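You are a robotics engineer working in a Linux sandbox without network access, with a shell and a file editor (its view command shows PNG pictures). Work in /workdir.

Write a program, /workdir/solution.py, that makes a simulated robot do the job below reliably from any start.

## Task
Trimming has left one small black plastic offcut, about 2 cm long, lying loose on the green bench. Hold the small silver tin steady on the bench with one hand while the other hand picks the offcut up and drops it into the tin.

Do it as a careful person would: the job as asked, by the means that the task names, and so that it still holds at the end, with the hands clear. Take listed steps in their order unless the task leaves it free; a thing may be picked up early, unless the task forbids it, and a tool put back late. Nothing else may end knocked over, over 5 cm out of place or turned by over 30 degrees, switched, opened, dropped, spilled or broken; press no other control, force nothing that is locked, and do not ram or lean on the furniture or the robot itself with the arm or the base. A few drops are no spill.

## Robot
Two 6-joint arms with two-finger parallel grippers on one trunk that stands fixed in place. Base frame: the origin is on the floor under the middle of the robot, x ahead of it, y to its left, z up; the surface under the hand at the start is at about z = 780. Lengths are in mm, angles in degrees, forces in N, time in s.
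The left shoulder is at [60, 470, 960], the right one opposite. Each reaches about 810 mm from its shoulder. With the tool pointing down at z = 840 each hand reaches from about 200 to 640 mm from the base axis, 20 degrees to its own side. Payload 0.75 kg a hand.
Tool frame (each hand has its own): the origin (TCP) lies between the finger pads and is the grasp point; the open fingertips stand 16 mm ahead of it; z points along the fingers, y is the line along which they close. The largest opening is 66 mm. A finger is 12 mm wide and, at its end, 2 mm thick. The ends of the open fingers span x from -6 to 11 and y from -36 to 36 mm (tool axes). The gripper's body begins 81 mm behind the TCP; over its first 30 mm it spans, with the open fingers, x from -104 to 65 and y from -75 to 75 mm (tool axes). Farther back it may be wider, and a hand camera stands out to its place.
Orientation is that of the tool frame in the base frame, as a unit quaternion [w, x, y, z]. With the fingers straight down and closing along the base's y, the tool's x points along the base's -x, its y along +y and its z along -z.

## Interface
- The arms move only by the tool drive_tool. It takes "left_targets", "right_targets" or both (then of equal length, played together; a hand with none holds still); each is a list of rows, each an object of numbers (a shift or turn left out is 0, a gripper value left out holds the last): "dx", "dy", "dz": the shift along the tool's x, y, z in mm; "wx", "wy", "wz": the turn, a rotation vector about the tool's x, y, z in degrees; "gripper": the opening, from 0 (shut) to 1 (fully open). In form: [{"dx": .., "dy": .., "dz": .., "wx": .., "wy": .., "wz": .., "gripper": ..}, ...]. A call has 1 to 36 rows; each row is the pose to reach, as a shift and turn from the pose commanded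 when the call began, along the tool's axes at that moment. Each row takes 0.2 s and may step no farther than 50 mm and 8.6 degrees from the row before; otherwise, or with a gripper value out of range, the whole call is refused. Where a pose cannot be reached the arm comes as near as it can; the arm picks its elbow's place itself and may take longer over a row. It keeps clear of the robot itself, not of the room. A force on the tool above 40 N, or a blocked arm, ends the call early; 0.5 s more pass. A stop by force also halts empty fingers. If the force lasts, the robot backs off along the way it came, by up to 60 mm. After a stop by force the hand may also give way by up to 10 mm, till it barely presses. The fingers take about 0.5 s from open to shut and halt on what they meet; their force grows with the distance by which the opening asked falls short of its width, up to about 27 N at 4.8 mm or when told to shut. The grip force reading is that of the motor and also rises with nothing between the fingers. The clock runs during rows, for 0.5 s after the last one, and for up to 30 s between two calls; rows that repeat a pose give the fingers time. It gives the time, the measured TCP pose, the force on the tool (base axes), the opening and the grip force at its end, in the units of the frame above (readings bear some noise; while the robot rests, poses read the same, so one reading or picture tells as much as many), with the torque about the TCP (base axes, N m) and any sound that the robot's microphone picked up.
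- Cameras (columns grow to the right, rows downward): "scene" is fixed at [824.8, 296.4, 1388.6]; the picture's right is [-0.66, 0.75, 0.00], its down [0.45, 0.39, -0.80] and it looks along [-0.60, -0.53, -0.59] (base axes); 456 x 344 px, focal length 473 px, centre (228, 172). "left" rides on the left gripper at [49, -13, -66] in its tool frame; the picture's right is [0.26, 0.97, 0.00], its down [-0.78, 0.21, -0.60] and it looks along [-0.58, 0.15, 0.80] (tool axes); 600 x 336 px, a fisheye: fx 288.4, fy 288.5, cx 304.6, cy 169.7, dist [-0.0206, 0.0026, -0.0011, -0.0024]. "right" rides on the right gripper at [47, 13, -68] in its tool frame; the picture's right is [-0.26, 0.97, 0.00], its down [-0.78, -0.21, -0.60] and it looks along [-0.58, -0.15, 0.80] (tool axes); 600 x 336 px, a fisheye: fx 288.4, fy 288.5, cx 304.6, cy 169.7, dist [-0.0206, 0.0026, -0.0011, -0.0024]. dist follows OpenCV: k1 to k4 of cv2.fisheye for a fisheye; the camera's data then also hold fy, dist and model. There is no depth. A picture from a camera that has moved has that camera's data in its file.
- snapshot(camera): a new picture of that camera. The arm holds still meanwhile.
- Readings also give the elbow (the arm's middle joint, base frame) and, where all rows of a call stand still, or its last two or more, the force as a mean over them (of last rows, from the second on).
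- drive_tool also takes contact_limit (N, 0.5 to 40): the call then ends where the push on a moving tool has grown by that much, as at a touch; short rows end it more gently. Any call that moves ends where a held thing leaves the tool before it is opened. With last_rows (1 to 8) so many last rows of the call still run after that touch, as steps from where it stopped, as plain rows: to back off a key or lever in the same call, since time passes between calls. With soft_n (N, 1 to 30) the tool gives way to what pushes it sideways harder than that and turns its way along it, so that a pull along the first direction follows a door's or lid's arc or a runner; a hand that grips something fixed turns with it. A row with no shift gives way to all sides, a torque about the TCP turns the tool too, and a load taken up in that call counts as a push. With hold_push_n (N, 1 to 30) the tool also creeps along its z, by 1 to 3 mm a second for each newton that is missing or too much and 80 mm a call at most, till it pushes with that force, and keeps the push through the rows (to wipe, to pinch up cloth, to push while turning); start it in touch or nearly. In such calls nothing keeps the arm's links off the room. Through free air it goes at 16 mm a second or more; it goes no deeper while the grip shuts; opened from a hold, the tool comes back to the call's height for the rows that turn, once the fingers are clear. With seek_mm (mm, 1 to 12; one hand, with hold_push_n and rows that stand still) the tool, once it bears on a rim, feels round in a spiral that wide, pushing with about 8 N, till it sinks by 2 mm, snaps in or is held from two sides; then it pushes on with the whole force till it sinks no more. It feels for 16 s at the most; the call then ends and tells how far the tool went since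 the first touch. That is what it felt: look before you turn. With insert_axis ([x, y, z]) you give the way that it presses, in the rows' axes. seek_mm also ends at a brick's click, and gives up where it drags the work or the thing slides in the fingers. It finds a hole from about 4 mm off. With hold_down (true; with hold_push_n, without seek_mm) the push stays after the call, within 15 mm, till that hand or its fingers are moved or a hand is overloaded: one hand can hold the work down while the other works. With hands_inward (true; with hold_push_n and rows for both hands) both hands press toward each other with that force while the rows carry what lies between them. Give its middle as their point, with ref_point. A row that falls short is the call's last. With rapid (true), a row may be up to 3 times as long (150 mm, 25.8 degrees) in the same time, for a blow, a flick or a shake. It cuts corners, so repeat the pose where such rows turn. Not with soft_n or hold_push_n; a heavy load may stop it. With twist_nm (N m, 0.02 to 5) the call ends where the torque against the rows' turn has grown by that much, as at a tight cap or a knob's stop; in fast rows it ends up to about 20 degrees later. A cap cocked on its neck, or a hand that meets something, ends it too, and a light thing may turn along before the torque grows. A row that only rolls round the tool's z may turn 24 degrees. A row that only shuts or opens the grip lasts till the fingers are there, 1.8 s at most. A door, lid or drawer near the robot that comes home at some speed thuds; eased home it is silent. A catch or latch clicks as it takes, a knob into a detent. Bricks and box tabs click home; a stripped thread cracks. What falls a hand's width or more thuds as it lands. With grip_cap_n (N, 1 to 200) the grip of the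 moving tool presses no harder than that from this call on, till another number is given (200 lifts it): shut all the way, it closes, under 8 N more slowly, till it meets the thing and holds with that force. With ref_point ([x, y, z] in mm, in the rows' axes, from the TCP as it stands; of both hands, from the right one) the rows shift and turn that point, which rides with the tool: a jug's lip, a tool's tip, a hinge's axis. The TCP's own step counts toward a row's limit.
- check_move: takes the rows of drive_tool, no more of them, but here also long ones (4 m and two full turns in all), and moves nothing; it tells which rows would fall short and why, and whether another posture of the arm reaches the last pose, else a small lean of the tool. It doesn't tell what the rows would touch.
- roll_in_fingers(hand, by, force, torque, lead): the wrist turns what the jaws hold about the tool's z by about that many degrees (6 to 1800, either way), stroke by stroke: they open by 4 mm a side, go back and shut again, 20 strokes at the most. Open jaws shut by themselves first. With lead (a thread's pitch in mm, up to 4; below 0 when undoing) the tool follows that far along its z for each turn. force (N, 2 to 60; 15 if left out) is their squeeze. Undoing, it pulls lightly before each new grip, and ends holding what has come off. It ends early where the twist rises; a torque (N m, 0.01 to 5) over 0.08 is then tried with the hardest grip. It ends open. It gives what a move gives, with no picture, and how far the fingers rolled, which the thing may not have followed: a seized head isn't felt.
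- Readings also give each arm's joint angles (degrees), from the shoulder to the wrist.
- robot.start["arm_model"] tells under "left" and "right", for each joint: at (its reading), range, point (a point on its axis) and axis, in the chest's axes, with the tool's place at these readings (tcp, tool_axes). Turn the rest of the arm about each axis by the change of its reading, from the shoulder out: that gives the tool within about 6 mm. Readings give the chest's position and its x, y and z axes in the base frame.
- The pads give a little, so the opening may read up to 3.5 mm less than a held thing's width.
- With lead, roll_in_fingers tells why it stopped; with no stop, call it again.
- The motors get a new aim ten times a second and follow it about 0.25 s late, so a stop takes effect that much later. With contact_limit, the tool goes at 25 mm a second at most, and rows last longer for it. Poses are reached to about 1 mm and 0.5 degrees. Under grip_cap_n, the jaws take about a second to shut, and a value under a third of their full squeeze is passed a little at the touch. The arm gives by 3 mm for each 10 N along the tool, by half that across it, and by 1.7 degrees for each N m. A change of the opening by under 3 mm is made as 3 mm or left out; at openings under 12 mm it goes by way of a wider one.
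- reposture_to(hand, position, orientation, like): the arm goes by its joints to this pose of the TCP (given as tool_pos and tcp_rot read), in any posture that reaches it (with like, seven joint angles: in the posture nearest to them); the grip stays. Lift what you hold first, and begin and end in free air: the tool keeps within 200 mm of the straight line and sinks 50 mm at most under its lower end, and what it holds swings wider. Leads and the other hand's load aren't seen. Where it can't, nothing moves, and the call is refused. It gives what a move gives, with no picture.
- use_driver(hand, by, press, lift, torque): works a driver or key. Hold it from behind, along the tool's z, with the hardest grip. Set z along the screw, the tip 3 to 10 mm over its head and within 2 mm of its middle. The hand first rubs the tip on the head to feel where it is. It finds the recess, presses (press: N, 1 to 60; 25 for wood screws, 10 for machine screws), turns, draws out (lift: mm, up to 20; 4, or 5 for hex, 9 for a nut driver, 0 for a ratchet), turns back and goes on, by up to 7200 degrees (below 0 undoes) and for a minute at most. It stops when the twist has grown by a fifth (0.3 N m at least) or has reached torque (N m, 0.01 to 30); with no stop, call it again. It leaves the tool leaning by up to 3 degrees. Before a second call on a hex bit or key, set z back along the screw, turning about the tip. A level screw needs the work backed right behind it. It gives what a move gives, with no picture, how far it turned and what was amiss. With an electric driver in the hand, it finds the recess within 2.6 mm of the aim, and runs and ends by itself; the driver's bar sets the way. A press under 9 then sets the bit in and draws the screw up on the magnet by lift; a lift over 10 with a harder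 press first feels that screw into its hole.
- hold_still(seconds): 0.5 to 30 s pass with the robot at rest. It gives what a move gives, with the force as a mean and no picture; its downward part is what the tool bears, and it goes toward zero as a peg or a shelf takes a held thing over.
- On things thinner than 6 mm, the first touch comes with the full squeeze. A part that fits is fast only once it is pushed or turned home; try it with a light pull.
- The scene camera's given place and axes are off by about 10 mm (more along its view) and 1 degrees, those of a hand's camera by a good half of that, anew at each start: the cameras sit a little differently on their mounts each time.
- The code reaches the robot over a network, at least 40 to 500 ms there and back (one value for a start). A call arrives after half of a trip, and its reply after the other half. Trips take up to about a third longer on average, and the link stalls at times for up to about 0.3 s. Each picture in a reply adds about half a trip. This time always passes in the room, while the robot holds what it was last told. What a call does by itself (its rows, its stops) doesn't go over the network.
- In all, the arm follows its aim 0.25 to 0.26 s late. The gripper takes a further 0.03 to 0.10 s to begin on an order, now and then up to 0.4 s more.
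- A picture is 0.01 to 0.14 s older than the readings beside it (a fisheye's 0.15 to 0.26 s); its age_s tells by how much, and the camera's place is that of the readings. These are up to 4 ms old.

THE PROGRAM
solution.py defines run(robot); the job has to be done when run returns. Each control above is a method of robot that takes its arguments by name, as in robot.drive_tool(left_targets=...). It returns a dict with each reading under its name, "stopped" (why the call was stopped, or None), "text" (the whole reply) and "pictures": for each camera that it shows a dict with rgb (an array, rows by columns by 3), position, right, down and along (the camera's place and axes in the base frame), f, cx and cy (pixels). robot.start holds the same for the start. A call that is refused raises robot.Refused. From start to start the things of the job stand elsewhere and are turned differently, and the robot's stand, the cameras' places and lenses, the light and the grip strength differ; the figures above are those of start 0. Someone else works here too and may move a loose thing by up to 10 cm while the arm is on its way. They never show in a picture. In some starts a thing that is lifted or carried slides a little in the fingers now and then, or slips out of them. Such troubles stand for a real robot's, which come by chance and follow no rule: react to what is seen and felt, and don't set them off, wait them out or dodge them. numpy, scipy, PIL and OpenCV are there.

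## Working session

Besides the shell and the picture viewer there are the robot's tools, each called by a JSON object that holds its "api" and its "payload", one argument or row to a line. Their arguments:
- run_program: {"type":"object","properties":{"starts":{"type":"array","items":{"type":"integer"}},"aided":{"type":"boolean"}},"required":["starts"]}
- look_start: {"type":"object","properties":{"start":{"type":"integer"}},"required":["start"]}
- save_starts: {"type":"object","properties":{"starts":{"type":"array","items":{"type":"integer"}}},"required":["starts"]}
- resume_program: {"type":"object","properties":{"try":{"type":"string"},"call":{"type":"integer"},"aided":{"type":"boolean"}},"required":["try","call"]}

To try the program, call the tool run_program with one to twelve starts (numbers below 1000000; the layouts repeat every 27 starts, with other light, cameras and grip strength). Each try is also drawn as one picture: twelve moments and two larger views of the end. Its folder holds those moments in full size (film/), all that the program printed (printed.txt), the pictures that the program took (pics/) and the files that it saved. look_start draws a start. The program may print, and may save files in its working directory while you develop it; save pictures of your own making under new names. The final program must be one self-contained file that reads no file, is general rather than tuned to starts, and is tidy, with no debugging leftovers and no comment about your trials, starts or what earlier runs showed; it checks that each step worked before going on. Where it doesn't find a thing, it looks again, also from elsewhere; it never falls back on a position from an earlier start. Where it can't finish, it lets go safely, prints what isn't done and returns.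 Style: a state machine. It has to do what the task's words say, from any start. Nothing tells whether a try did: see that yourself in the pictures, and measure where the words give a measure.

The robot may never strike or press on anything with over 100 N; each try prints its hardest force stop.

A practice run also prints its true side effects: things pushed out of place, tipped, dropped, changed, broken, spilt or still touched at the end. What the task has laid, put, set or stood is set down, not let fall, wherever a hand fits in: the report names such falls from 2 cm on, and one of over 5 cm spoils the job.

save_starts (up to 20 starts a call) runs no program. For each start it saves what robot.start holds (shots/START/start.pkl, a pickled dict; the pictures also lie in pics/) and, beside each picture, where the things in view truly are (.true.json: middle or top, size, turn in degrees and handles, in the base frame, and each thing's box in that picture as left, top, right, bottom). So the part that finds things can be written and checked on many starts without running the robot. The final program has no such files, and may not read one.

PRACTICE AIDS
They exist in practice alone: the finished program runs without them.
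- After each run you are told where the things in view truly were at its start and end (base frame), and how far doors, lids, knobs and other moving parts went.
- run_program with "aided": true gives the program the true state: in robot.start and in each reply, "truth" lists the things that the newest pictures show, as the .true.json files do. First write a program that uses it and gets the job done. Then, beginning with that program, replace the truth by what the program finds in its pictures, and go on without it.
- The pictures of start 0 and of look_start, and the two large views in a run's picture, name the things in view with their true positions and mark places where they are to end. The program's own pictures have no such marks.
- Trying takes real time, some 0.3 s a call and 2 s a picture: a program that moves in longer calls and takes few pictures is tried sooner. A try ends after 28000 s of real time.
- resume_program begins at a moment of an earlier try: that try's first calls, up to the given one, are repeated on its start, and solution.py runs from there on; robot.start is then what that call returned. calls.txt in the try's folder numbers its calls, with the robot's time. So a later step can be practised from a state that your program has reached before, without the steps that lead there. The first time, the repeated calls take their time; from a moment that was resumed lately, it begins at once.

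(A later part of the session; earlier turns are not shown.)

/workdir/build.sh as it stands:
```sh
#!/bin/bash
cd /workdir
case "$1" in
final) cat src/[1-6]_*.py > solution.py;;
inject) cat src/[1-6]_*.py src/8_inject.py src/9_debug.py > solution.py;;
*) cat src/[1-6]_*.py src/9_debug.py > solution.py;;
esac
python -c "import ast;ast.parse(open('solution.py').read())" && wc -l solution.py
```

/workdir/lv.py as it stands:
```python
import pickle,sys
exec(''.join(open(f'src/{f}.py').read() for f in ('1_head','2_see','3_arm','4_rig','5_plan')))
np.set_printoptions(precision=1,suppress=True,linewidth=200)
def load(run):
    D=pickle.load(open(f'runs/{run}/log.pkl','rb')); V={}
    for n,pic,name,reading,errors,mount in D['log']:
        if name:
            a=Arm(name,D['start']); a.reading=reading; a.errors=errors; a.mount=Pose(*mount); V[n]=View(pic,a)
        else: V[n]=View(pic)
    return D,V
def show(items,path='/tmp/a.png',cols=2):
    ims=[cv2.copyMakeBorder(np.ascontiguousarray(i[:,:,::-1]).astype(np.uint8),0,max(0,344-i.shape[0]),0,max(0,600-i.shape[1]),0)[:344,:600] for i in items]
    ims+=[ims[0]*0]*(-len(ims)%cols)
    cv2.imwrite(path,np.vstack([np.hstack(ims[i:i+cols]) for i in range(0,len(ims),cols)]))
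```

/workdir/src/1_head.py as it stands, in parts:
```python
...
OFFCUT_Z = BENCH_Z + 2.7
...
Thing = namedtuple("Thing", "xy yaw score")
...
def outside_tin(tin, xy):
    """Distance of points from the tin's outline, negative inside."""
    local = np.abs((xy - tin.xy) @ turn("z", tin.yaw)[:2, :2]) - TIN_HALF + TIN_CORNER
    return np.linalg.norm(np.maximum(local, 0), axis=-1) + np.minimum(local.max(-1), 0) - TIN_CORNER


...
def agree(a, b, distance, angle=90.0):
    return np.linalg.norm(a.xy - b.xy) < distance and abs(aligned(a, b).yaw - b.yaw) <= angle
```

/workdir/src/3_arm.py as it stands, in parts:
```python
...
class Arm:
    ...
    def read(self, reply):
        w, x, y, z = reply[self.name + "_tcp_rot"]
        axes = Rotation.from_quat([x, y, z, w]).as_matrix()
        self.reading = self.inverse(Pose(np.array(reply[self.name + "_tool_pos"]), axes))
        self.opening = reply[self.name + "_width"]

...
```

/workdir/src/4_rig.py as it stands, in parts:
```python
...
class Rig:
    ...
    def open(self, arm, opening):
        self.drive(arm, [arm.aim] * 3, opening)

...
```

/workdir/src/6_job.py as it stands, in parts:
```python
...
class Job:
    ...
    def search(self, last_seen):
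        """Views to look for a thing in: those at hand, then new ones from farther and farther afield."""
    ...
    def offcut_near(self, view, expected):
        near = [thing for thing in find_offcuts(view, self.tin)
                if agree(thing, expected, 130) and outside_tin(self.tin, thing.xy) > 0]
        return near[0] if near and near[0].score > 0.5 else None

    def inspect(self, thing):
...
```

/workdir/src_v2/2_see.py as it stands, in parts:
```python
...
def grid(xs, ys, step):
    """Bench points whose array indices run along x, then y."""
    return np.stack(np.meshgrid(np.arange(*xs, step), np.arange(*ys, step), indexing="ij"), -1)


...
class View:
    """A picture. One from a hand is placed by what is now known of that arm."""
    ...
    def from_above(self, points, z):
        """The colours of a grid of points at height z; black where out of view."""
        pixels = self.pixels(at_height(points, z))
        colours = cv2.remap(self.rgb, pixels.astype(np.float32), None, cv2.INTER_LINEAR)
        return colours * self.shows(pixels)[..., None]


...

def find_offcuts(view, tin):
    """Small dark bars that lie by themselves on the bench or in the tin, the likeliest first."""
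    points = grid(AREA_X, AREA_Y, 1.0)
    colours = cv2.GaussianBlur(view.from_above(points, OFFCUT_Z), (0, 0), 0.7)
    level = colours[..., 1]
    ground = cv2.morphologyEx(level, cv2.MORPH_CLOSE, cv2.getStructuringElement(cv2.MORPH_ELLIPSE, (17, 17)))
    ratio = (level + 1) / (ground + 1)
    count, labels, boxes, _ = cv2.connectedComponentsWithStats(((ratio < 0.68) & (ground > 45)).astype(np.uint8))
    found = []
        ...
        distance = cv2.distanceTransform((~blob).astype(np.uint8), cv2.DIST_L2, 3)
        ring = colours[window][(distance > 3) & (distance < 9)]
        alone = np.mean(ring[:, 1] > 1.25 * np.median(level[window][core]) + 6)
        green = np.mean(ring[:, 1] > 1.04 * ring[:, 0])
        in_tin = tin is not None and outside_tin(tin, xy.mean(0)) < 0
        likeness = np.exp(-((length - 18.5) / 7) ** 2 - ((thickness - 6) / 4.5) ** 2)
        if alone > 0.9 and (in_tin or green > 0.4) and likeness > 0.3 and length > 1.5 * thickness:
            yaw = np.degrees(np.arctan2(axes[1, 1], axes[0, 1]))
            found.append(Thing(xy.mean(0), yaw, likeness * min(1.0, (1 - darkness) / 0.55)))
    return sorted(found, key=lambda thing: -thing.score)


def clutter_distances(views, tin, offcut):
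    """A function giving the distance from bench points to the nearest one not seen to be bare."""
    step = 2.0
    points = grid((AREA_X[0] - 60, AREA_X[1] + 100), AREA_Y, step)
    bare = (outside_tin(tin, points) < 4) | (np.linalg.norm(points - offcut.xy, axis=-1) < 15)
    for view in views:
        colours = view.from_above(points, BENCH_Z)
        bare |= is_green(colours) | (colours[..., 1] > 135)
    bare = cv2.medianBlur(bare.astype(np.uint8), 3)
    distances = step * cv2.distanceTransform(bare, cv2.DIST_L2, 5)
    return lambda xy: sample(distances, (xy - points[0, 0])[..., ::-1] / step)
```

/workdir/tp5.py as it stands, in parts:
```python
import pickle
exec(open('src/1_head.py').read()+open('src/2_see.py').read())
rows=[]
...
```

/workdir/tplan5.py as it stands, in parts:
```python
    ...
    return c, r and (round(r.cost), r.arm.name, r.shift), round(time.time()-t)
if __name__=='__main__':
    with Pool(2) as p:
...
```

{"api": "run_program", "payload": {
  "starts": [120,121,122,123,124,125,126,127,128,129,130,131]
}}

```text
start 120: the program ran to its end; ended at 118 s after 56 calls; force stops 0; side effects: none; picture: runs/019_start120/film.png
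truly, at the start (base frame, mm): offcut tin middle [409.0, -39.0, 797.0], turned -145.0 degrees; plastic offcut middle [291.0, -218.0, 783.0], turned 68.0 degrees; plastic frame middle [605.0, -193.0, 798.0], turned -94.0 degrees; black nipper handle middle [606.0, -8.0, 785.0], turned to 20.0 degrees (shut 0.0, open 20.0); sprue nippers middle [613.0, -50.0, 785.0], turned 6.0 degrees
truly, at the end (base frame, mm): offcut tin middle [409.0, -39.0, 797.0], turned -145.0 degrees; plastic offcut middle [412.0, -74.0, 787.0], turned 120.0 degrees
truly, parts that move: black nipper handle turns from 0 (shut) to 20 (open) degrees: 20 at the start, 20 to 20 on the way, 20 at the end; top drawer slides from 0 (shut) to 380 (open) mm: 0 at the start, 0 to 0 on the way, 0 at the end; middle drawer slides from 0 (shut) to 380 (open) mm: 0 at the start, 0 to 0 on the way, 0 at the end
   shut l width 2.3 tip [381.6  16.6 794.8] F [2.1, -3.0, 0.0]
pick: the offcut is no longer where it was
   shut r width 4.0 tip [ 290.7 -217.6  779.2] F [-0.9, -0.5, 8.9]
Done: the offcut is in the tin.
end t 117.6 calls 56 cpu 11

start 121: the program ran to its end; ended at 122 s after 56 calls; force stops 0; side effects: none; picture: runs/019_start121/film.png
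truly, at the start (base frame, mm): offcut tin middle [310.0, 24.0, 797.0], turned -180.0 degrees; plastic offcut middle [388.0, -39.0, 783.0], turned 145.0 degrees; sprue nippers middle [472.0, 101.0, 785.0], turned 6.0 degrees; black nipper handle middle [465.0, 143.0, 785.0], turned to 20.0 degrees (shut 0.0, open 20.0); plastic frame middle [605.0, -193.0, 798.0], turned -94.0 degrees
truly, at the end (base frame, mm): offcut tin middle [344.0, 82.0, 797.0], turned -179.0 degrees; plastic offcut middle [331.0, 73.0, 787.0], turned -180.0 degrees; black nipper handle middle [465.0, 143.0, 785.0], turned to 20.0 degrees (shut 0.0, open 20.0); sprue nippers middle [472.0, 101.0, 785.0], turned 6.0 degrees
truly, parts that move: black nipper handle turns from 0 (shut) to 20 (open) degrees: 20 at the start, 20 to 20 on the way, 20 at the end
hold_tin: the tin is no longer where it was
   shut l width 2.2 tip [355.2 141.4 797.1] F [-7.4, 4.0, 2.6]
   shut r width 4.1 tip [389.  -37.1 780.9] F [-10.6, -12.1, 8.5]
Done: the offcut is in the tin.
end t 122.3 calls 56 cpu 17

start 122: the program ran to its end; ended at 101 s after 48 calls; force stops 0; side effects: none; picture: runs/019_start122/film.png
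truly, at the start (base frame, mm): offcut tin middle [443.0, 58.0, 797.0], turned -92.0 degrees; plastic offcut middle [431.0, -182.0, 783.0], turned -84.0 degrees; plastic frame middle [655.0, -193.0, 798.0], turned -94.0 degrees; black nipper handle middle [656.0, 112.0, 785.0], turned to 20.0 degrees (shut 0.0, open 20.0); sprue nippers middle [663.0, 71.0, 785.0], turned 6.0 degrees
truly, at the end (base frame, mm): offcut tin middle [442.0, 58.0, 797.0], turned -92.0 degrees; plastic offcut middle [427.0, 45.0, 787.0], turned -90.0 degrees
truly, parts that move: black nipper handle turns from 0 (shut) to 20 (open) degrees: 20 at the start, 20 to 20 on the way, 20 at the end
   shut l width 2.3 tip [497.7  67.3 797.1] F [-3.4, 2.8, 4.0]
   shut r width 4.2 tip [ 426.8 -182.1  779.6] F [3.0, 3.1, 14.2]
Done: the offcut is in the tin.
end t 100.6 calls 48 cpu 8

start 123: the program ran to its end; ended at 97 s after 50 calls; force stops 0; side effects: none; picture: runs/019_start123/film.png
truly, at the start (base frame, mm): offcut tin middle [376.0, -43.0, 797.0], turned 102.0 degrees; plastic offcut middle [443.0, -165.0, 783.0], turned 80.0 degrees; black nipper handle middle [656.0, -14.0, 785.0], turned to 20.0 degrees (shut 0.0, open 20.0); sprue nippers middle [663.0, -56.0, 785.0], turned 6.0 degrees
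truly, at the end (base frame, mm): offcut tin middle [377.0, -44.0, 797.0], turned 102.0 degrees; plastic offcut middle [390.0, -39.0, 787.0], turned 133.0 degrees
truly, parts that move: black nipper handle turns from 0 (shut) to 20 (open) degrees: 20 at the start, 20 to 20 on the way, 20 at the end; top drawer slides from 0 (shut) to 380 (open) mm: 0 at the start, 0 to 0 on the way, 0 at the end
   shut l width 2.3 tip [342.5  -5.  794.2] F [0.6, 1.1, 4.3]
   shut r width 4.1 tip [ 452.1 -161.3  782.5] F [5.0, 2.5, 13.9]
Done: the offcut is in the tin.
end t 97.4 calls 50 cpu 9

start 124: the program ran to its end; ended at 108 s after 52 calls; force stops 0; side effects: none; picture: runs/019_start124/film.png
truly, at the start (base frame, mm): offcut tin middle [447.0, 79.0, 797.0], turned -96.0 degrees; plastic offcut middle [466.0, -316.0, 783.0], turned 124.0 degrees; plastic frame middle [605.0, -193.0, 798.0], turned -94.0 degrees; black nipper handle middle [606.0, 54.0, 785.0], turned to 20.0 degrees (shut 0.0, open 20.0); sprue nippers middle [613.0, 13.0, 785.0], turned 6.0 degrees
truly, at the end (base frame, mm): offcut tin middle [449.0, 79.0, 797.0], turned -95.0 degrees; plastic offcut middle [461.0, 66.0, 787.0], turned -95.0 degrees
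truly, parts that move: black nipper handle turns from 0 (shut) to 20 (open) degrees: 20 at the start, 20 to 20 on the way, 20 at the end; gauge switch slides from 0 (shut) to 18 (open) mm: 0 at the start, 0 to 0 on the way, 0 at the end; kitchen scale tare button slides from 0 (shut) to 2 (open) mm: -0 at the start, -0 to -0 on the way, -0 at the end; count key slides from 0 (shut) to 5 (open) mm: -0 at the start, -0 to -0 on the way, -0 at the end
   shut l width 2.5 tip [388.1  99.9 796.4] F [-0.5, 1.2, 4.8]
   shut r width 4.2 tip [ 465.7 -310.8  780.7] F [-0.8, -0.7, 16.3]
Done: the offcut is in the tin.
end t 107.6 calls 52 cpu 8

start 125: the program ran to its end; ended at 100 s after 47 calls; force stops 0; side effects: none; picture: runs/019_start125/film.png
truly, at the start (base frame, mm): offcut tin middle [313.0, 148.0, 797.0], turned -136.0 degrees; plastic offcut middle [325.0, 22.0, 783.0], turned -9.0 degrees; black nipper handle middle [504.0, 143.0, 785.0], turned to 20.0 degrees (shut 0.0, open 20.0); sprue nippers middle [511.0, 102.0, 785.0], turned 6.0 degrees; plastic frame middle [555.0, -193.0, 798.0], turned -94.0 degrees
truly, at the end (base frame, mm): offcut tin middle [313.0, 148.0, 797.0], turned -136.0 degrees; plastic offcut middle [315.0, 120.0, 787.0], turned 39.0 degrees; black nipper handle middle [504.0, 143.0, 785.0], turned to 20.0 degrees (shut 0.0, open 20.0); plastic frame middle [555.0, -193.0, 798.0], turned -94.0 degrees; sprue nippers middle [511.0, 102.0, 785.0], turned 6.0 degrees; top drawer middle [376.0, -525.0, 650.0], slid to 0.0 (shut 0.0, open 380.0)
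truly, parts that move: black nipper handle turns from 0 (shut) to 20 (open) degrees: 20 at the start, 20 to 20 on the way, 20 at the end; top drawer slides from 0 (shut) to 380 (open) mm: 0 at the start, 0 to 0 on the way, 0 at the end
   shut l width 2.2 tip [282.  194.1 796. ] F [-3.3, 1.2, 5.2]
   shut r width 4.0 tip [327.   18.3 779.2] F [-11.3, -20.9, 2.9]
Done: the offcut is in the tin.
end t 100.4 calls 47 cpu 9

start 126: the program ran to its end; ended at 113 s after 57 calls; force stops 0; side effects: none; picture: runs/019_start126/film.png
truly, at the start (base frame, mm): offcut tin middle [324.0, 84.0, 797.0], turned 121.0 degrees; plastic offcut middle [424.0, -204.0, 783.0], turned -63.0 degrees; black nipper handle middle [509.0, 143.0, 785.0], turned to 20.0 degrees (shut 0.0, open 20.0); sprue nippers middle [516.0, 101.0, 785.0], turned 6.0 degrees; plastic frame middle [605.0, -193.0, 798.0], turned -94.0 degrees
truly, at the end (base frame, mm): offcut tin middle [369.0, 41.0, 797.0], turned 122.0 degrees; plastic offcut middle [363.0, 19.0, 787.0], turned -85.0 degrees; black nipper handle middle [509.0, 143.0, 785.0], turned to 20.0 degrees (shut 0.0, open 20.0); sprue nippers middle [516.0, 101.0, 785.0], turned 6.0 degrees
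truly, parts that move: black nipper handle turns from 0 (shut) to 20 (open) degrees: 20 at the start, 20 to 20 on the way, 20 at the end; top drawer slides from 0 (shut) to 380 (open) mm: 0 at the start, 0 to 0 on the way, 0 at the end; gauge switch slides from 0 (shut) to 18 (open) mm: 0 at the start, 0 to 0 on the way, 0 at the end
hold_tin: the tin is no longer where it was
   shut l width 2.2 tip [368.7  89.9 795.4] F [-2.8, 1.6, 3.5]
   shut r width 4.0 tip [ 428.8 -204.   780.1] F [-10.8, -8.4, 8.7]
Done: the offcut is in the tin.
end t 113.2 calls 57 cpu 13

start 127: the program ran to its end; ended at 105 s after 49 calls; force stops 0; side effects: none; picture: runs/019_start127/film.png
truly, at the start (base frame, mm): offcut tin middle [400.0, 74.0, 797.0], turned 60.0 degrees; plastic offcut middle [368.0, -260.0, 783.0], turned -9.0 degrees; black nipper handle middle [606.0, 7.0, 785.0], turned to 20.0 degrees (shut 0.0, open 20.0); sprue nippers middle [613.0, -34.0, 785.0], turned 6.0 degrees; plastic frame middle [605.0, -193.0, 798.0], turned -94.0 degrees
truly, at the end (base frame, mm): offcut tin middle [402.0, 73.0, 797.0], turned 60.0 degrees; plastic offcut middle [378.0, 69.0, 787.0], turned 60.0 degrees; plastic frame middle [605.0, -193.0, 798.0], turned -94.0 degrees
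truly, parts that move: black nipper handle turns from 0 (shut) to 20 (open) degrees: 20 at the start, 20 to 20 on the way, 20 at the end; gauge switch slides from 0 (shut) to 18 (open) mm: 0 at the start, 0 to 0 on the way, 0 at the end
   shut l width 2.3 tip [458.2  52.7 798.2] F [-12.7, 9.4, 4.2]
   shut r width 4.2 tip [ 367.7 -262.4  780.8] F [-5.3, -4.0, 19.5]
Done: the offcut is in the tin.
end t 104.6 calls 49 cpu 9

start 128: the program ran to its end; ended at 98 s after 49 calls; force stops 0; side effects: none; picture: runs/019_start128/film.png
truly, at the start (base frame, mm): offcut tin middle [532.0, 148.0, 797.0], turned 26.0 degrees; plastic offcut middle [336.0, 47.0, 783.0], turned 157.0 degrees; plastic frame middle [605.0, -193.0, 798.0], turned -94.0 degrees; sprue nippers middle [613.0, 261.0, 785.0], turned 6.0 degrees; black nipper handle middle [606.0, 302.0, 785.0], turned to 20.0 degrees (shut 0.0, open 20.0)
truly, at the end (base frame, mm): offcut tin middle [533.0, 147.0, 797.0], turned 26.0 degrees; plastic offcut middle [535.0, 117.0, 787.0], turned 56.0 degrees; black nipper handle middle [606.0, 302.0, 785.0], turned to 20.0 degrees (shut 0.0, open 20.0); sprue nippers middle [613.0, 261.0, 785.0], turned 6.0 degrees; plastic frame middle [605.0, -193.0, 798.0], turned -94.0 degrees
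truly, parts that move: black nipper handle turns from 0 (shut) to 20 (open) degrees: 20 at the start, 20 to 20 on the way, 20 at the end
   shut l width 2.4 tip [517.  204.9 795.5] F [-3.7, 2.8, 2.4]
   shut r width 4.2 tip [332.1  43.8 780.2] F [-5.7, -13.2, 6.6]
Done: the offcut is in the tin.
end t 97.5 calls 49 cpu 8

start 129: the program ran to its end; ended at 139 s after 63 calls; force stops 0; side effects: none; picture: runs/019_start129/film.png
truly, at the start (base frame, mm): offcut tin middle [390.0, -49.0, 797.0], turned -5.0 degrees; plastic offcut middle [324.0, -202.0, 783.0], turned -137.0 degrees; black nipper handle middle [606.0, 9.0, 785.0], turned to 20.0 degrees (shut 0.0, open 20.0); sprue nippers middle [613.0, -33.0, 785.0], turned 6.0 degrees; plastic frame middle [605.0, -243.0, 798.0], turned -94.0 degrees
truly, at the end (base frame, mm): offcut tin middle [355.0, 38.0, 797.0], turned -4.0 degrees; plastic offcut middle [341.0, 23.0, 787.0], turned 170.0 degrees; plastic frame middle [605.0, -243.0, 798.0], turned -94.0 degrees
truly, parts that move: black nipper handle turns from 0 (shut) to 20 (open) degrees: 20 at the start, 20 to 20 on the way, 20 at the end; top drawer slides from 0 (shut) to 380 (open) mm: 0 at the start, 0 to 0 on the way, 0 at the end
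hold_tin: the tin is no longer where it was
   shut l width 2.3 tip [369.8  97.9 795.5] F [-9.8, 8.3, 2.9]
   shut r width 4.3 tip [ 328.7 -207.3  781.1] F [-1.4, -9.5, 15.6]
Done: the offcut is in the tin.
end t 139.2 calls 63 cpu 14

start 130: the program ran to its end; ended at 116 s after 46 calls; force stops 0; side effects: none; picture: runs/019_start130/film.png
truly, at the start (base frame, mm): offcut tin middle [365.0, 110.0, 797.0], turned -153.0 degrees; plastic offcut middle [393.0, -90.0, 783.0], turned 119.0 degrees; black nipper handle middle [528.0, 93.0, 785.0], turned to 20.0 degrees (shut 0.0, open 20.0); sprue nippers middle [535.0, 52.0, 785.0], turned 6.0 degrees; plastic frame middle [655.0, -243.0, 798.0], turned -94.0 degrees
truly, at the end (base frame, mm): offcut tin middle [365.0, 110.0, 797.0], turned -152.0 degrees; plastic offcut middle [365.0, 83.0, 787.0], turned 55.0 degrees; black nipper handle middle [528.0, 93.0, 785.0], turned to 20.0 degrees (shut 0.0, open 20.0)
truly, parts that move: black nipper handle turns from 0 (shut) to 20 (open) degrees: 20 at the start, 20 to 20 on the way, 20 at the end
   shut l width 2.5 tip [347.1 167.7 795.9] F [3.7, -1.2, 3.5]
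   shut r width 4.0 tip [391.2 -90.  777.9] F [2.9, 3.2, 6.1]
Done: the offcut is in the tin.
end t 115.6 calls 46 cpu 9

start 131: the program ran to its end; ended at 121 s after 51 calls; force stops 0; side effects: none; picture: runs/019_start131/film.png
truly, at the start (base frame, mm): offcut tin middle [343.0, 23.0, 797.0], turned -142.0 degrees; plastic offcut middle [489.0, -60.0, 783.0], turned -80.0 degrees; sprue nippers middle [613.0, 112.0, 785.0], turned 6.0 degrees; black nipper handle middle [606.0, 153.0, 785.0], turned to 20.0 degrees (shut 0.0, open 20.0); plastic frame middle [605.0, -143.0, 798.0], turned -94.0 degrees
truly, at the end (base frame, mm): offcut tin middle [345.0, 21.0, 797.0], turned -142.0 degrees; plastic offcut middle [347.0, -12.0, 787.0], turned -53.0 degrees; top drawer middle [426.0, -475.0, 650.0], slid to 0.0 (shut 0.0, open 380.0)
truly, parts that move: black nipper handle turns from 0 (shut) to 20 (open) degrees: 20 at the start, 20 to 20 on the way, 20 at the end; top drawer slides from 0 (shut) to 380 (open) mm: 0 at the start, 0 to 0 on the way, 0 at the end
   shut l width 2.3 tip [316.5  75.2 797.4] F [-3.5, 4.8, 3.6]
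   shut r width 4.2 tip [488.9 -59.5 780. ] F [-9.8, -6.7, 7.0]
Done: the offcut is in the tin.
end t 120.7 calls 51 cpu 10
```

```bash
cd /workdir && sed -n '/== pick/,/== drop/p' runs/019_start120/full.txt | cut -c1-200; cat > /tmp/v.py <<'EOF'
exec(open('/workdir/lv.py').read())
import re
D,V=load('019_start120')
txt=open('runs/019_start120/full.txt').read()
n=int(re.search(r'offcut (\d+) None',txt).group(1))
tin=Thing(*D['tin'])
ks=sorted(k for k in V if k>=n)[:4]
for k in ks: print(k,[(t.xy,round(t.score,2)) for t in find_offcuts(V[k],tin)])
pts=grid((250,330),(-258,-178),0.25)
show([V[ks[0]].rgb, V[ks[0]].from_above(pts,OFFCUT_Z), V[ks[-1]].rgb, V[ks[-1]].from_above(pts,OFFCUT_Z)])
EOF
python /tmp/v.py
```

```text
== pick t 62.4 call 30
   travel r [ 273.9 -139.8  860.5] miss [0.6 1.2 0.6] q [  54.   66. -103.    8.   45.  141.] gaps [ 25.  84. 346. 122.]
   offcut 33 None 
pick: the offcut is no longer where it was
== recover t 68.3 call 33
== find_offcut t 68.3 call 33
   travel r [ 232.5 -190.1 1027.5] miss [-0.4 -1.1  0.4] q [ 58.  85. -92.  -0.  83.   0.] gaps [191. 180. 390. 244.]
   travel r [ 269.4 -239.1  909.7] miss [-0.1  0.4  0.6] q [  48.   80. -110.   -0.   60.    0.] gaps [ 74.  95. 345. 182.]
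   offcut 38 (array([ 290.2, -216.3]), 68, np.float64(0.96)) 
== make_plan t 78.1 call 38
   plan left (43, (array([ 58.4, -11.2]), 797.0, 270, -30), (0, 0), (array([-32.,  17.]), 810.0, 0, 34))
== pick t 78.1 call 38
   travel r [ 291.6 -212.9  861.5] miss [0.6 0.7 2. ] q [  48.   69. -107.    0.   52.  -20.] gaps [ 27. 102. 327. 127.]
   offcut 40 (array([ 289.9, -216.9]), 68, np.float64(0.98)) 
   line r tip [ 289.9 -216.9  812.5] miss [-0.7 -0.3  0.5] rot [ 0.1 -0.2  0. ] F [1.7, 1.1, 6.3] lag [ 0.8  0.3 -1.5 -0.3]
   line r tip [ 289.9 -216.9  790. ] miss [0.4 0.3 0.4] rot [ 0.1  0.1 -0. ] F [0.1, 2.5, 6.6] lag [ 0.8  0.5 -1.5 -0.3]
   line r tip [ 289.9 -216.9  778.5] miss [ 0.3 -0.4  0.7] rot [ 0.1  0.1 -0. ] F [1.4, 1.6, 7.9] lag [ 0.8  0.5 -1.5 -0.3]
   shut r width 4.0 tip [ 290.7 -217.6  779.2] F [-0.9, -0.5, 8.9]
   line r tip [ 289.9 -216.9  845. ] miss [-0.  -0.5  1.2] rot [ 0.1  0.  -0. ] F [0.0, 1.3, -9.8] lag [ 0.8  0.5 -1.3 -0.3]
== drop t 91.8 call 45
33 []
36 [(array([550.5, 166.8]), np.float64(0.98)), (array([ 290.3, -216. ]), np.float64(0.93)), (array([649.7, -28. ]), np.float64(0.76))]
38 [(array([ 290.2, -216.3]), np.float64(0.96)), (array([530.3, 343.7]), np.float64(0.58))]
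40 [(array([ 289.9, -216.9]), np.float64(0.98))]
```

View /tmp/a.png

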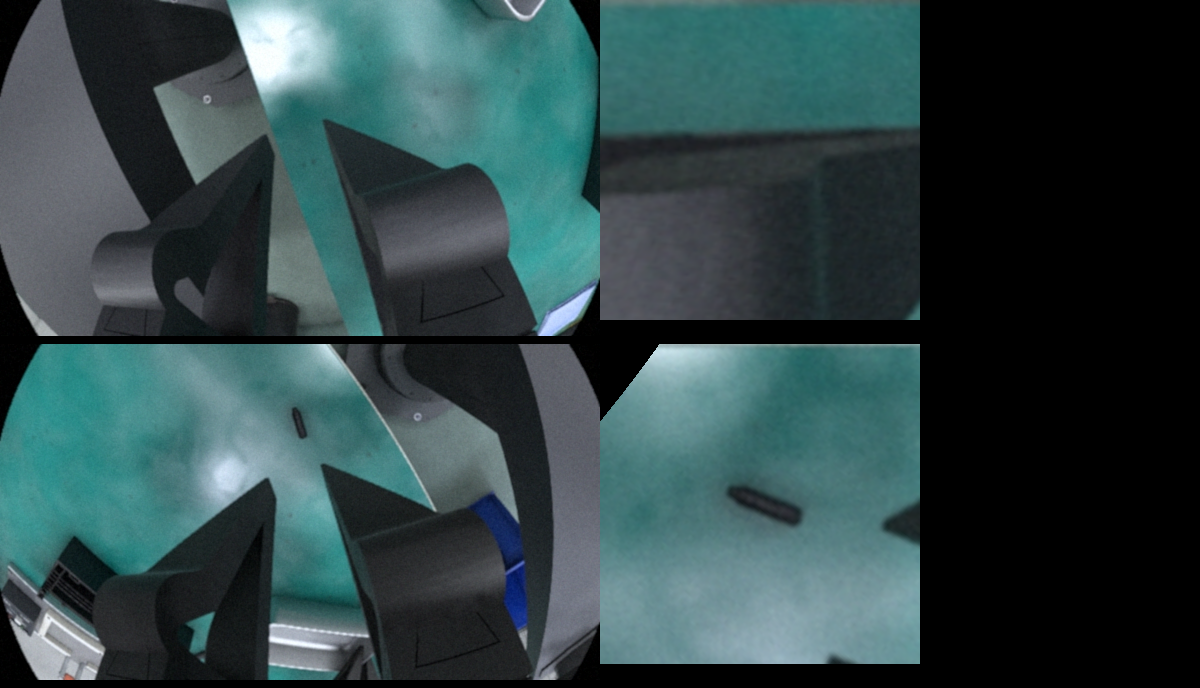

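```bash
cd /workdir && sed -n '/== find_offcut/,/== hold_tin/p' runs/019_start120/full.txt | head -12| cut -c1-200; cat > /tmp/v.py <<'EOF'
exec(open('/workdir/lv.py').read())
D,V=load('019_start120')
tin=Thing(*D['tin'])
ks=sorted(k for k in V if k<33)
for k in ks: print(k,V[k].arm and V[k].arm.name,[(t.xy,round(t.yaw),round(t.score,2)) for t in find_offcuts(V[k],tin)])
print('scene',[(t.xy,round(t.yaw),round(t.score,2)) for t in find_offcuts(View(D['start']['pictures']['scene']),tin)])
pts=grid((200,400),(-280,-80),0.6)
import re
n=int(re.search(r'offcut (\d+) \(',open('runs/019_start120/full.txt').read()).group(1))
show([V[n].rgb, V[n].from_above(pts,OFFCUT_Z), D['start']['pictures']['scene']['rgb'], View(D['start']['pictures']['scene']).from_above(pts,OFFCUT_Z)])
EOF
python /tmp/v.py; grep -h -o '"plastic offcut"[^}]*' shots/12/pics/*.true.json | head -2
```

```text
== find_offcut t 35.4 call 16
   travel r [ 257.7 -250.7  909.7] miss [-0.7 -1.2  1.1] q [  48.   84. -114.   -0.   59.    0.] gaps [ 74.  86. 358. 432.]
   offcut 18 (array([ 274.4, -122.1]), 73, np.float64(0.97)) 
== make_plan t 39.9 call 18
   plan left (98, (array([ 58.4, -11.2]), 797.0, 270, -30), (195, -10), (array([-16.,  17.]), 810.0, 270, 34))
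   plan right (115, (array([-26.2, -43.4]), 797.0, 180, -30), (180, 20), (array([32.,  0.]), 810.0, 150, 34))
== hold_tin t 39.9 call 18
== find_offcut t 68.3 call 33
   travel r [ 232.5 -190.1 1027.5] miss [-0.4 -1.1  0.4] q [ 58.  85. -92.  -0.  83.   0.] gaps [191. 180. 390. 244.]
   travel r [ 269.4 -239.1  909.7] miss [-0.1  0.4  0.6] q [  48.   80. -110.   -0.   60.    0.] gaps [ 74.  95. 345. 182.]
   offcut 38 (array([ 290.2, -216.3]), 68, np.float64(0.96)) 
== make_plan t 78.1 call 38
3 left []
5 left [(array([ 288.5, -208.6]), 68, np.float64(0.86))]
8 left []
11 right []
13 right [(array([ 291.1, -211.3]), 69, np.float64(0.99))]
16 right []
18 right [(array([ 274.4, -122.1]), 73, np.float64(0.97)), (array([ 290.1, -216.2]), 68, np.float64(0.97)), (array([655.2, -28.3]), -152, np.float64(0.47))]
21 left []
24 left []
scene [(array([ 278.6, -227.5]), 67, np.float64(0.96))]
"plastic offcut", "centre": [291.0, -218.0, 783.0], "size": [19.0, 6.0, 5.0], "yaw": 68.0, "tilt": 1, "foot_top_z": [780.0, 785.0], "box": [61, -44, 84, -22]
"plastic offcut", "centre": [291.0, -218.0, 783.0], "size": [19.0, 6.0, 5.0], "yaw": 68.0, "tilt": 1, "foot_top_z": [780.0, 785.0], "box": [347, -85, 364, -79]
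```

View /tmp/a.png

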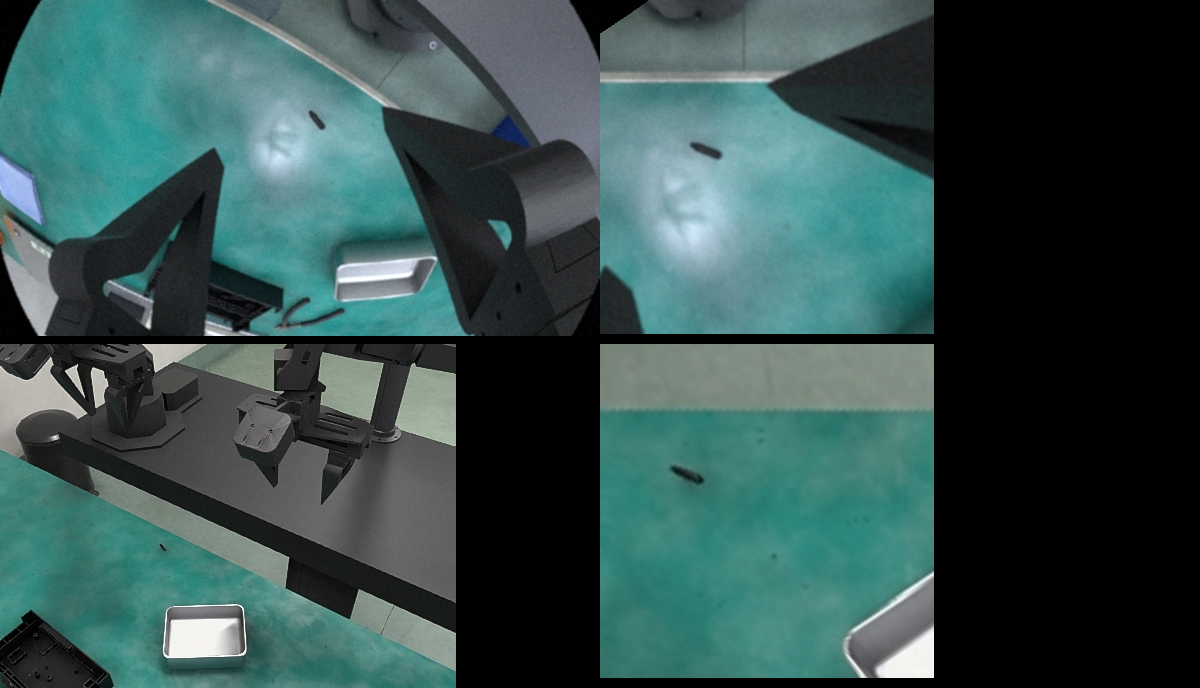

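```bash
cd /workdir && cat > toff.py <<'EOF'
exec(open('/workdir/lv.py').read())
import glob,os,inspect
src=open('src/2_see.py').read()
f=src[src.index('def find_offcuts'):src.index('def clutter_distances')]
f=f.replace("            found.append(Thing(","            STAT.append((xy.mean(0), likeness * min(1.0, (1 - darkness) / 0.55), in_tin, np.median(ring[:,1]), np.median(ring[:,0]), np.mean((ring[:,1]<80)&(ring[:,1]<1.15*ring[:,0]+9)), green))\n            found.append(Thing(")
exec(f)
from multiprocessing import Pool
def job(run):
    global STAT
    D,V=load(run); out=[]
    if not D['offcut']: return out
    tin=Thing(*D['tin']); off=Thing(*D['offcut'])
    V[0]=View(D['start']['pictures']['scene']); last=max(V)
    for k,v in V.items():
        STAT=[]; find_offcuts(v,tin)
        for s in STAT:
            kind='true' if np.linalg.norm(s[0]-off.xy)<25 else 'tin' if s[2] and k==last else 'false'
            out.append((kind,run,k,v.arm is not None,np.linalg.norm(s[0]-off.xy))+s)
    return out
if __name__=='__main__':
    runs=[os.path.basename(os.path.dirname(p)) for p in sorted(glob.glob('runs/01[2-9]*/log.pkl')+glob.glob('runs/02*/log.pkl')) if '014_' not in p]
    with Pool(2) as p: R=sum(p.map(job,runs),[])
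    pickle.dump(R,open('/tmp/off.pkl','wb'))
    for kind in ('true','tin','false'):
        r=[x for x in R if x[0]==kind and x[6]>0.35]
        print(kind,len(r),'ring green pct',np.percentile([x[8] for x in r],[0,1,5,25,50]),'finger share pct',np.percentile([x[10]*100 for x in r],[50,75,95,99,100]))
    for x in R:
        if x[0]=='false' and x[6]>0.35 and (x[4]<160 or x[7]): print(x[1:4],'d %.0f'%x[4],x[5],'score %.2f'%x[6],x[7],'g %.0f r %.0f finger %.2f green %.2f'%x[8:])
EOF
time python toff.py
```

```text
true 274 ring green pct [ 77.4  85.1  95.8 113.  130.4] finger share pct [ 0.   0.   0.   7.9 19.2]
tin 38 ring green pct [213.  216.7 223.5 237.9 249.8] finger share pct [0. 0. 0. 0. 0.]
false 119 ring green pct [ 42.6  43.1  45.6  69.6 102.3] finger share pct [  6.   38.5 100.  100.  100. ]
('012_start19', 0, False) d 44 [ 337.8 -289.7] score 0.87 False g 127 r 91 finger 0.00 green 1.00
('012_start3', 3, True) d 36 [533.4 -34.8] score 0.94 False g 156 r 56 finger 0.00 green 1.00
('012_start3', 11, True) d 68 [ 567.4 -107.2] score 0.61 False g 57 r 37 finger 0.17 green 0.97
('013_start22', 18, True) d 112 [371.6  20.4] score 0.96 False g 45 r 34 finger 0.92 green 0.98
('013_start25', 13, True) d 155 [ 268.6 -182.4] score 0.52 False g 129 r 118 finger 0.00 green 0.93
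('013_start26', 5, True) d 30 [ 392.  -174.3] score 0.75 False g 140 r 76 finger 0.00 green 1.00
('013_start27', 5, True) d 104 [ 632.1 -252.9] score 0.63 False g 49 r 47 finger 1.00 green 0.77
('013_start28', 5, True) d 92 [191.6 -92.7] score 0.38 False g 95 r 61 finger 0.24 green 1.00
('013_start28', 0, False) d 36 [311.4 -50.1] score 0.97 False g 131 r 69 finger 0.00 green 1.00
('013_start29', 13, True) d 109 [ 221.7 -163.2] score 0.59 False g 97 r 92 finger 0.03 green 0.59
('013_start29', 0, False) d 40 [ 266.2 -261.2] score 0.89 False g 186 r 158 finger 0.00 green 1.00
('013_start31', 3, True) d 28 [505.6 136.5] score 0.95 False g 145 r 71 finger 0.00 green 1.00
('013_start34', 11, True) d 52 [ 449.1 -298.3] score 0.97 False g 122 r 50 finger 0.00 green 1.00
('013_start35', 0, False) d 134 [ 592.1 -183.7] score 0.96 False g 53 r 49 finger 0.58 green 0.65
('013_start36', 13, True) d 144 [ 248.1 -173. ] score 0.67 False g 125 r 108 finger 0.00 green 1.00
('015_start4', 3, True) d 27 [504.2 135.3] score 0.90 True g 131 r 61 finger 0.00 green 1.00
('015_start7', 3, True) d 45 [ 504.9 -370.3] score 0.60 False g 133 r 64 finger 0.00 green 1.00
('015_start7', 5, True) d 37 [ 504.3 -362.1] score 0.60 False g 117 r 63 finger 0.18 green 1.00
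('015_start7', 11, True) d 52 [ 452.4 -289.9] score 0.90 False g 169 r 67 finger 0.00 green 1.00
('016_start13', 62, True) d 150 [297.2  82. ] score 0.90 True g 252 r 239 finger 0.00 green 1.00
('016_start13', 67, True) d 149 [294.5  79. ] score 0.98 True g 252 r 238 finger 0.04 green 0.82
('016_start13', 75, True) d 103 [299.   12.5] score 0.93 True g 254 r 240 finger 0.00 green 1.00
('016_start13', 0, False) d 26 [387.5 -61. ] score 0.97 False g 199 r 112 finger 0.00 green 1.00
('016_start20', 74, True) d 108 [439.5  58.4] score 0.96 False g 248 r 236 finger 0.00 green 1.00
('016_start20', 76, True) d 108 [440.   58.7] score 1.00 False g 201 r 190 finger 0.00 green 1.00
('016_start20', 88, True) d 136 [438.3 130.9] score 0.93 True g 255 r 245 finger 0.00 green 0.47
('016_start4', 3, True) d 28 [504.1 135.4] score 0.89 False g 131 r 62 finger 0.00 green 1.00
('016_start4', 70, True) d 124 [549.8 243.3] score 0.66 False g 81 r 41 finger 0.40 green 1.00
('016_start4', 74, True) d 123 [552.  241.8] score 0.55 False g 101 r 42 finger 0.10 green 1.00
('016_start4', 82, True) d 150 [414.  217.8] score 0.91 True g 248 r 250 finger 0.00 green 0.00
('016_start7', 3, True) d 45 [ 504.9 -370.3] score 0.60 False g 133 r 64 finger 0.00 green 1.00
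('016_start7', 5, True) d 39 [ 503.1 -363.9] score 0.47 False g 114 r 61 finger 0.18 green 1.00
('016_start7', 11, True) d 52 [ 452.5 -290.1] score 0.87 False g 169 r 67 finger 0.00 green 1.00
('016_start7', 74, True) d 405 [391.9  64.4] score 0.89 True g 242 r 246 finger 0.00 green 0.00
('016_start7', 88, True) d 373 [339.3  13.9] score 0.93 True g 253 r 254 finger 0.00 green 0.00
('018_start112', 3, True) d 31 [502.9 138.5] score 0.89 False g 111 r 53 finger 0.00 green 1.00
('019_start120', 18, True) d 96 [ 274.4 -122.1] score 0.97 False g 45 r 33 finger 0.77 green 0.98
('019_start123', 11, True) d 28 [ 452.4 -188.3] score 1.00 False g 115 r 70 finger 0.00 green 1.00
('019_start124', 5, True) d 38 [ 479.1 -346.5] score 0.80 False g 140 r 72 finger 0.00 green 1.00
('019_start124', 0, False) d 25 [ 457.4 -334.4] score 0.98 False g 111 r 50 finger 0.00 green 1.00
('019_start125', 3, True) d 43 [340.8  58.8] score 0.97 False g 130 r 95 finger 0.00 green 1.00
('019_start126', 3, True) d 38 [ 396.9 -182.7] score 0.78 False g 123 r 65 finger 0.00 green 1.00
('019_start128', 0, False) d 34 [323.   12.4] score 0.90 False g 142 r 99 finger 0.00 green 1.00
('019_start129', 44, True) d 82 [ 373.3 -138.1] score 0.50 False g 46 r 29 finger 0.11 green 1.00
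real	0m15.657s
user	0m27.244s
sys	0m2.812s
```

```bash
cd /workdir && python - <<'EOF'
p='src/2_see.py'; s=open(p).read()
s=s.replace("""            found.append(Thing(xy.mean(0), yaw, likeness * min(1.0, (1 - darkness) / 0.55)))
""","""            lit = np.clip((np.median(ring[:, 1]) - 45) / 25, 0, 1)  # a recess in a finger has dark surroundings
            found.append(Thing(xy.mean(0), yaw, likeness * lit * min(1.0, (1 - darkness) / 0.55)))
""")
open(p,'w').write(s)
p='src/6_job.py'; s=open(p).read()
s=s.replace("""                if agree(thing, expected, 130) and outside_tin(self.tin, thing.xy) > 0]
        return near[0] if near and near[0].score > 0.5 else None
""","""                if thing.score > 0.5 and agree(thing, expected, 130) and outside_tin(self.tin, thing.xy) > 0]
        return max(near, key=lambda thing: thing.score - np.linalg.norm(thing.xy - expected.xy) / 250, default=None)
""")
open(p,'w').write(s)
EOF
./build.sh && awk 'length>120{print FILENAME": "FNR": "length}' src/[1-6]*.py
```

```text
1339 solution.py
```

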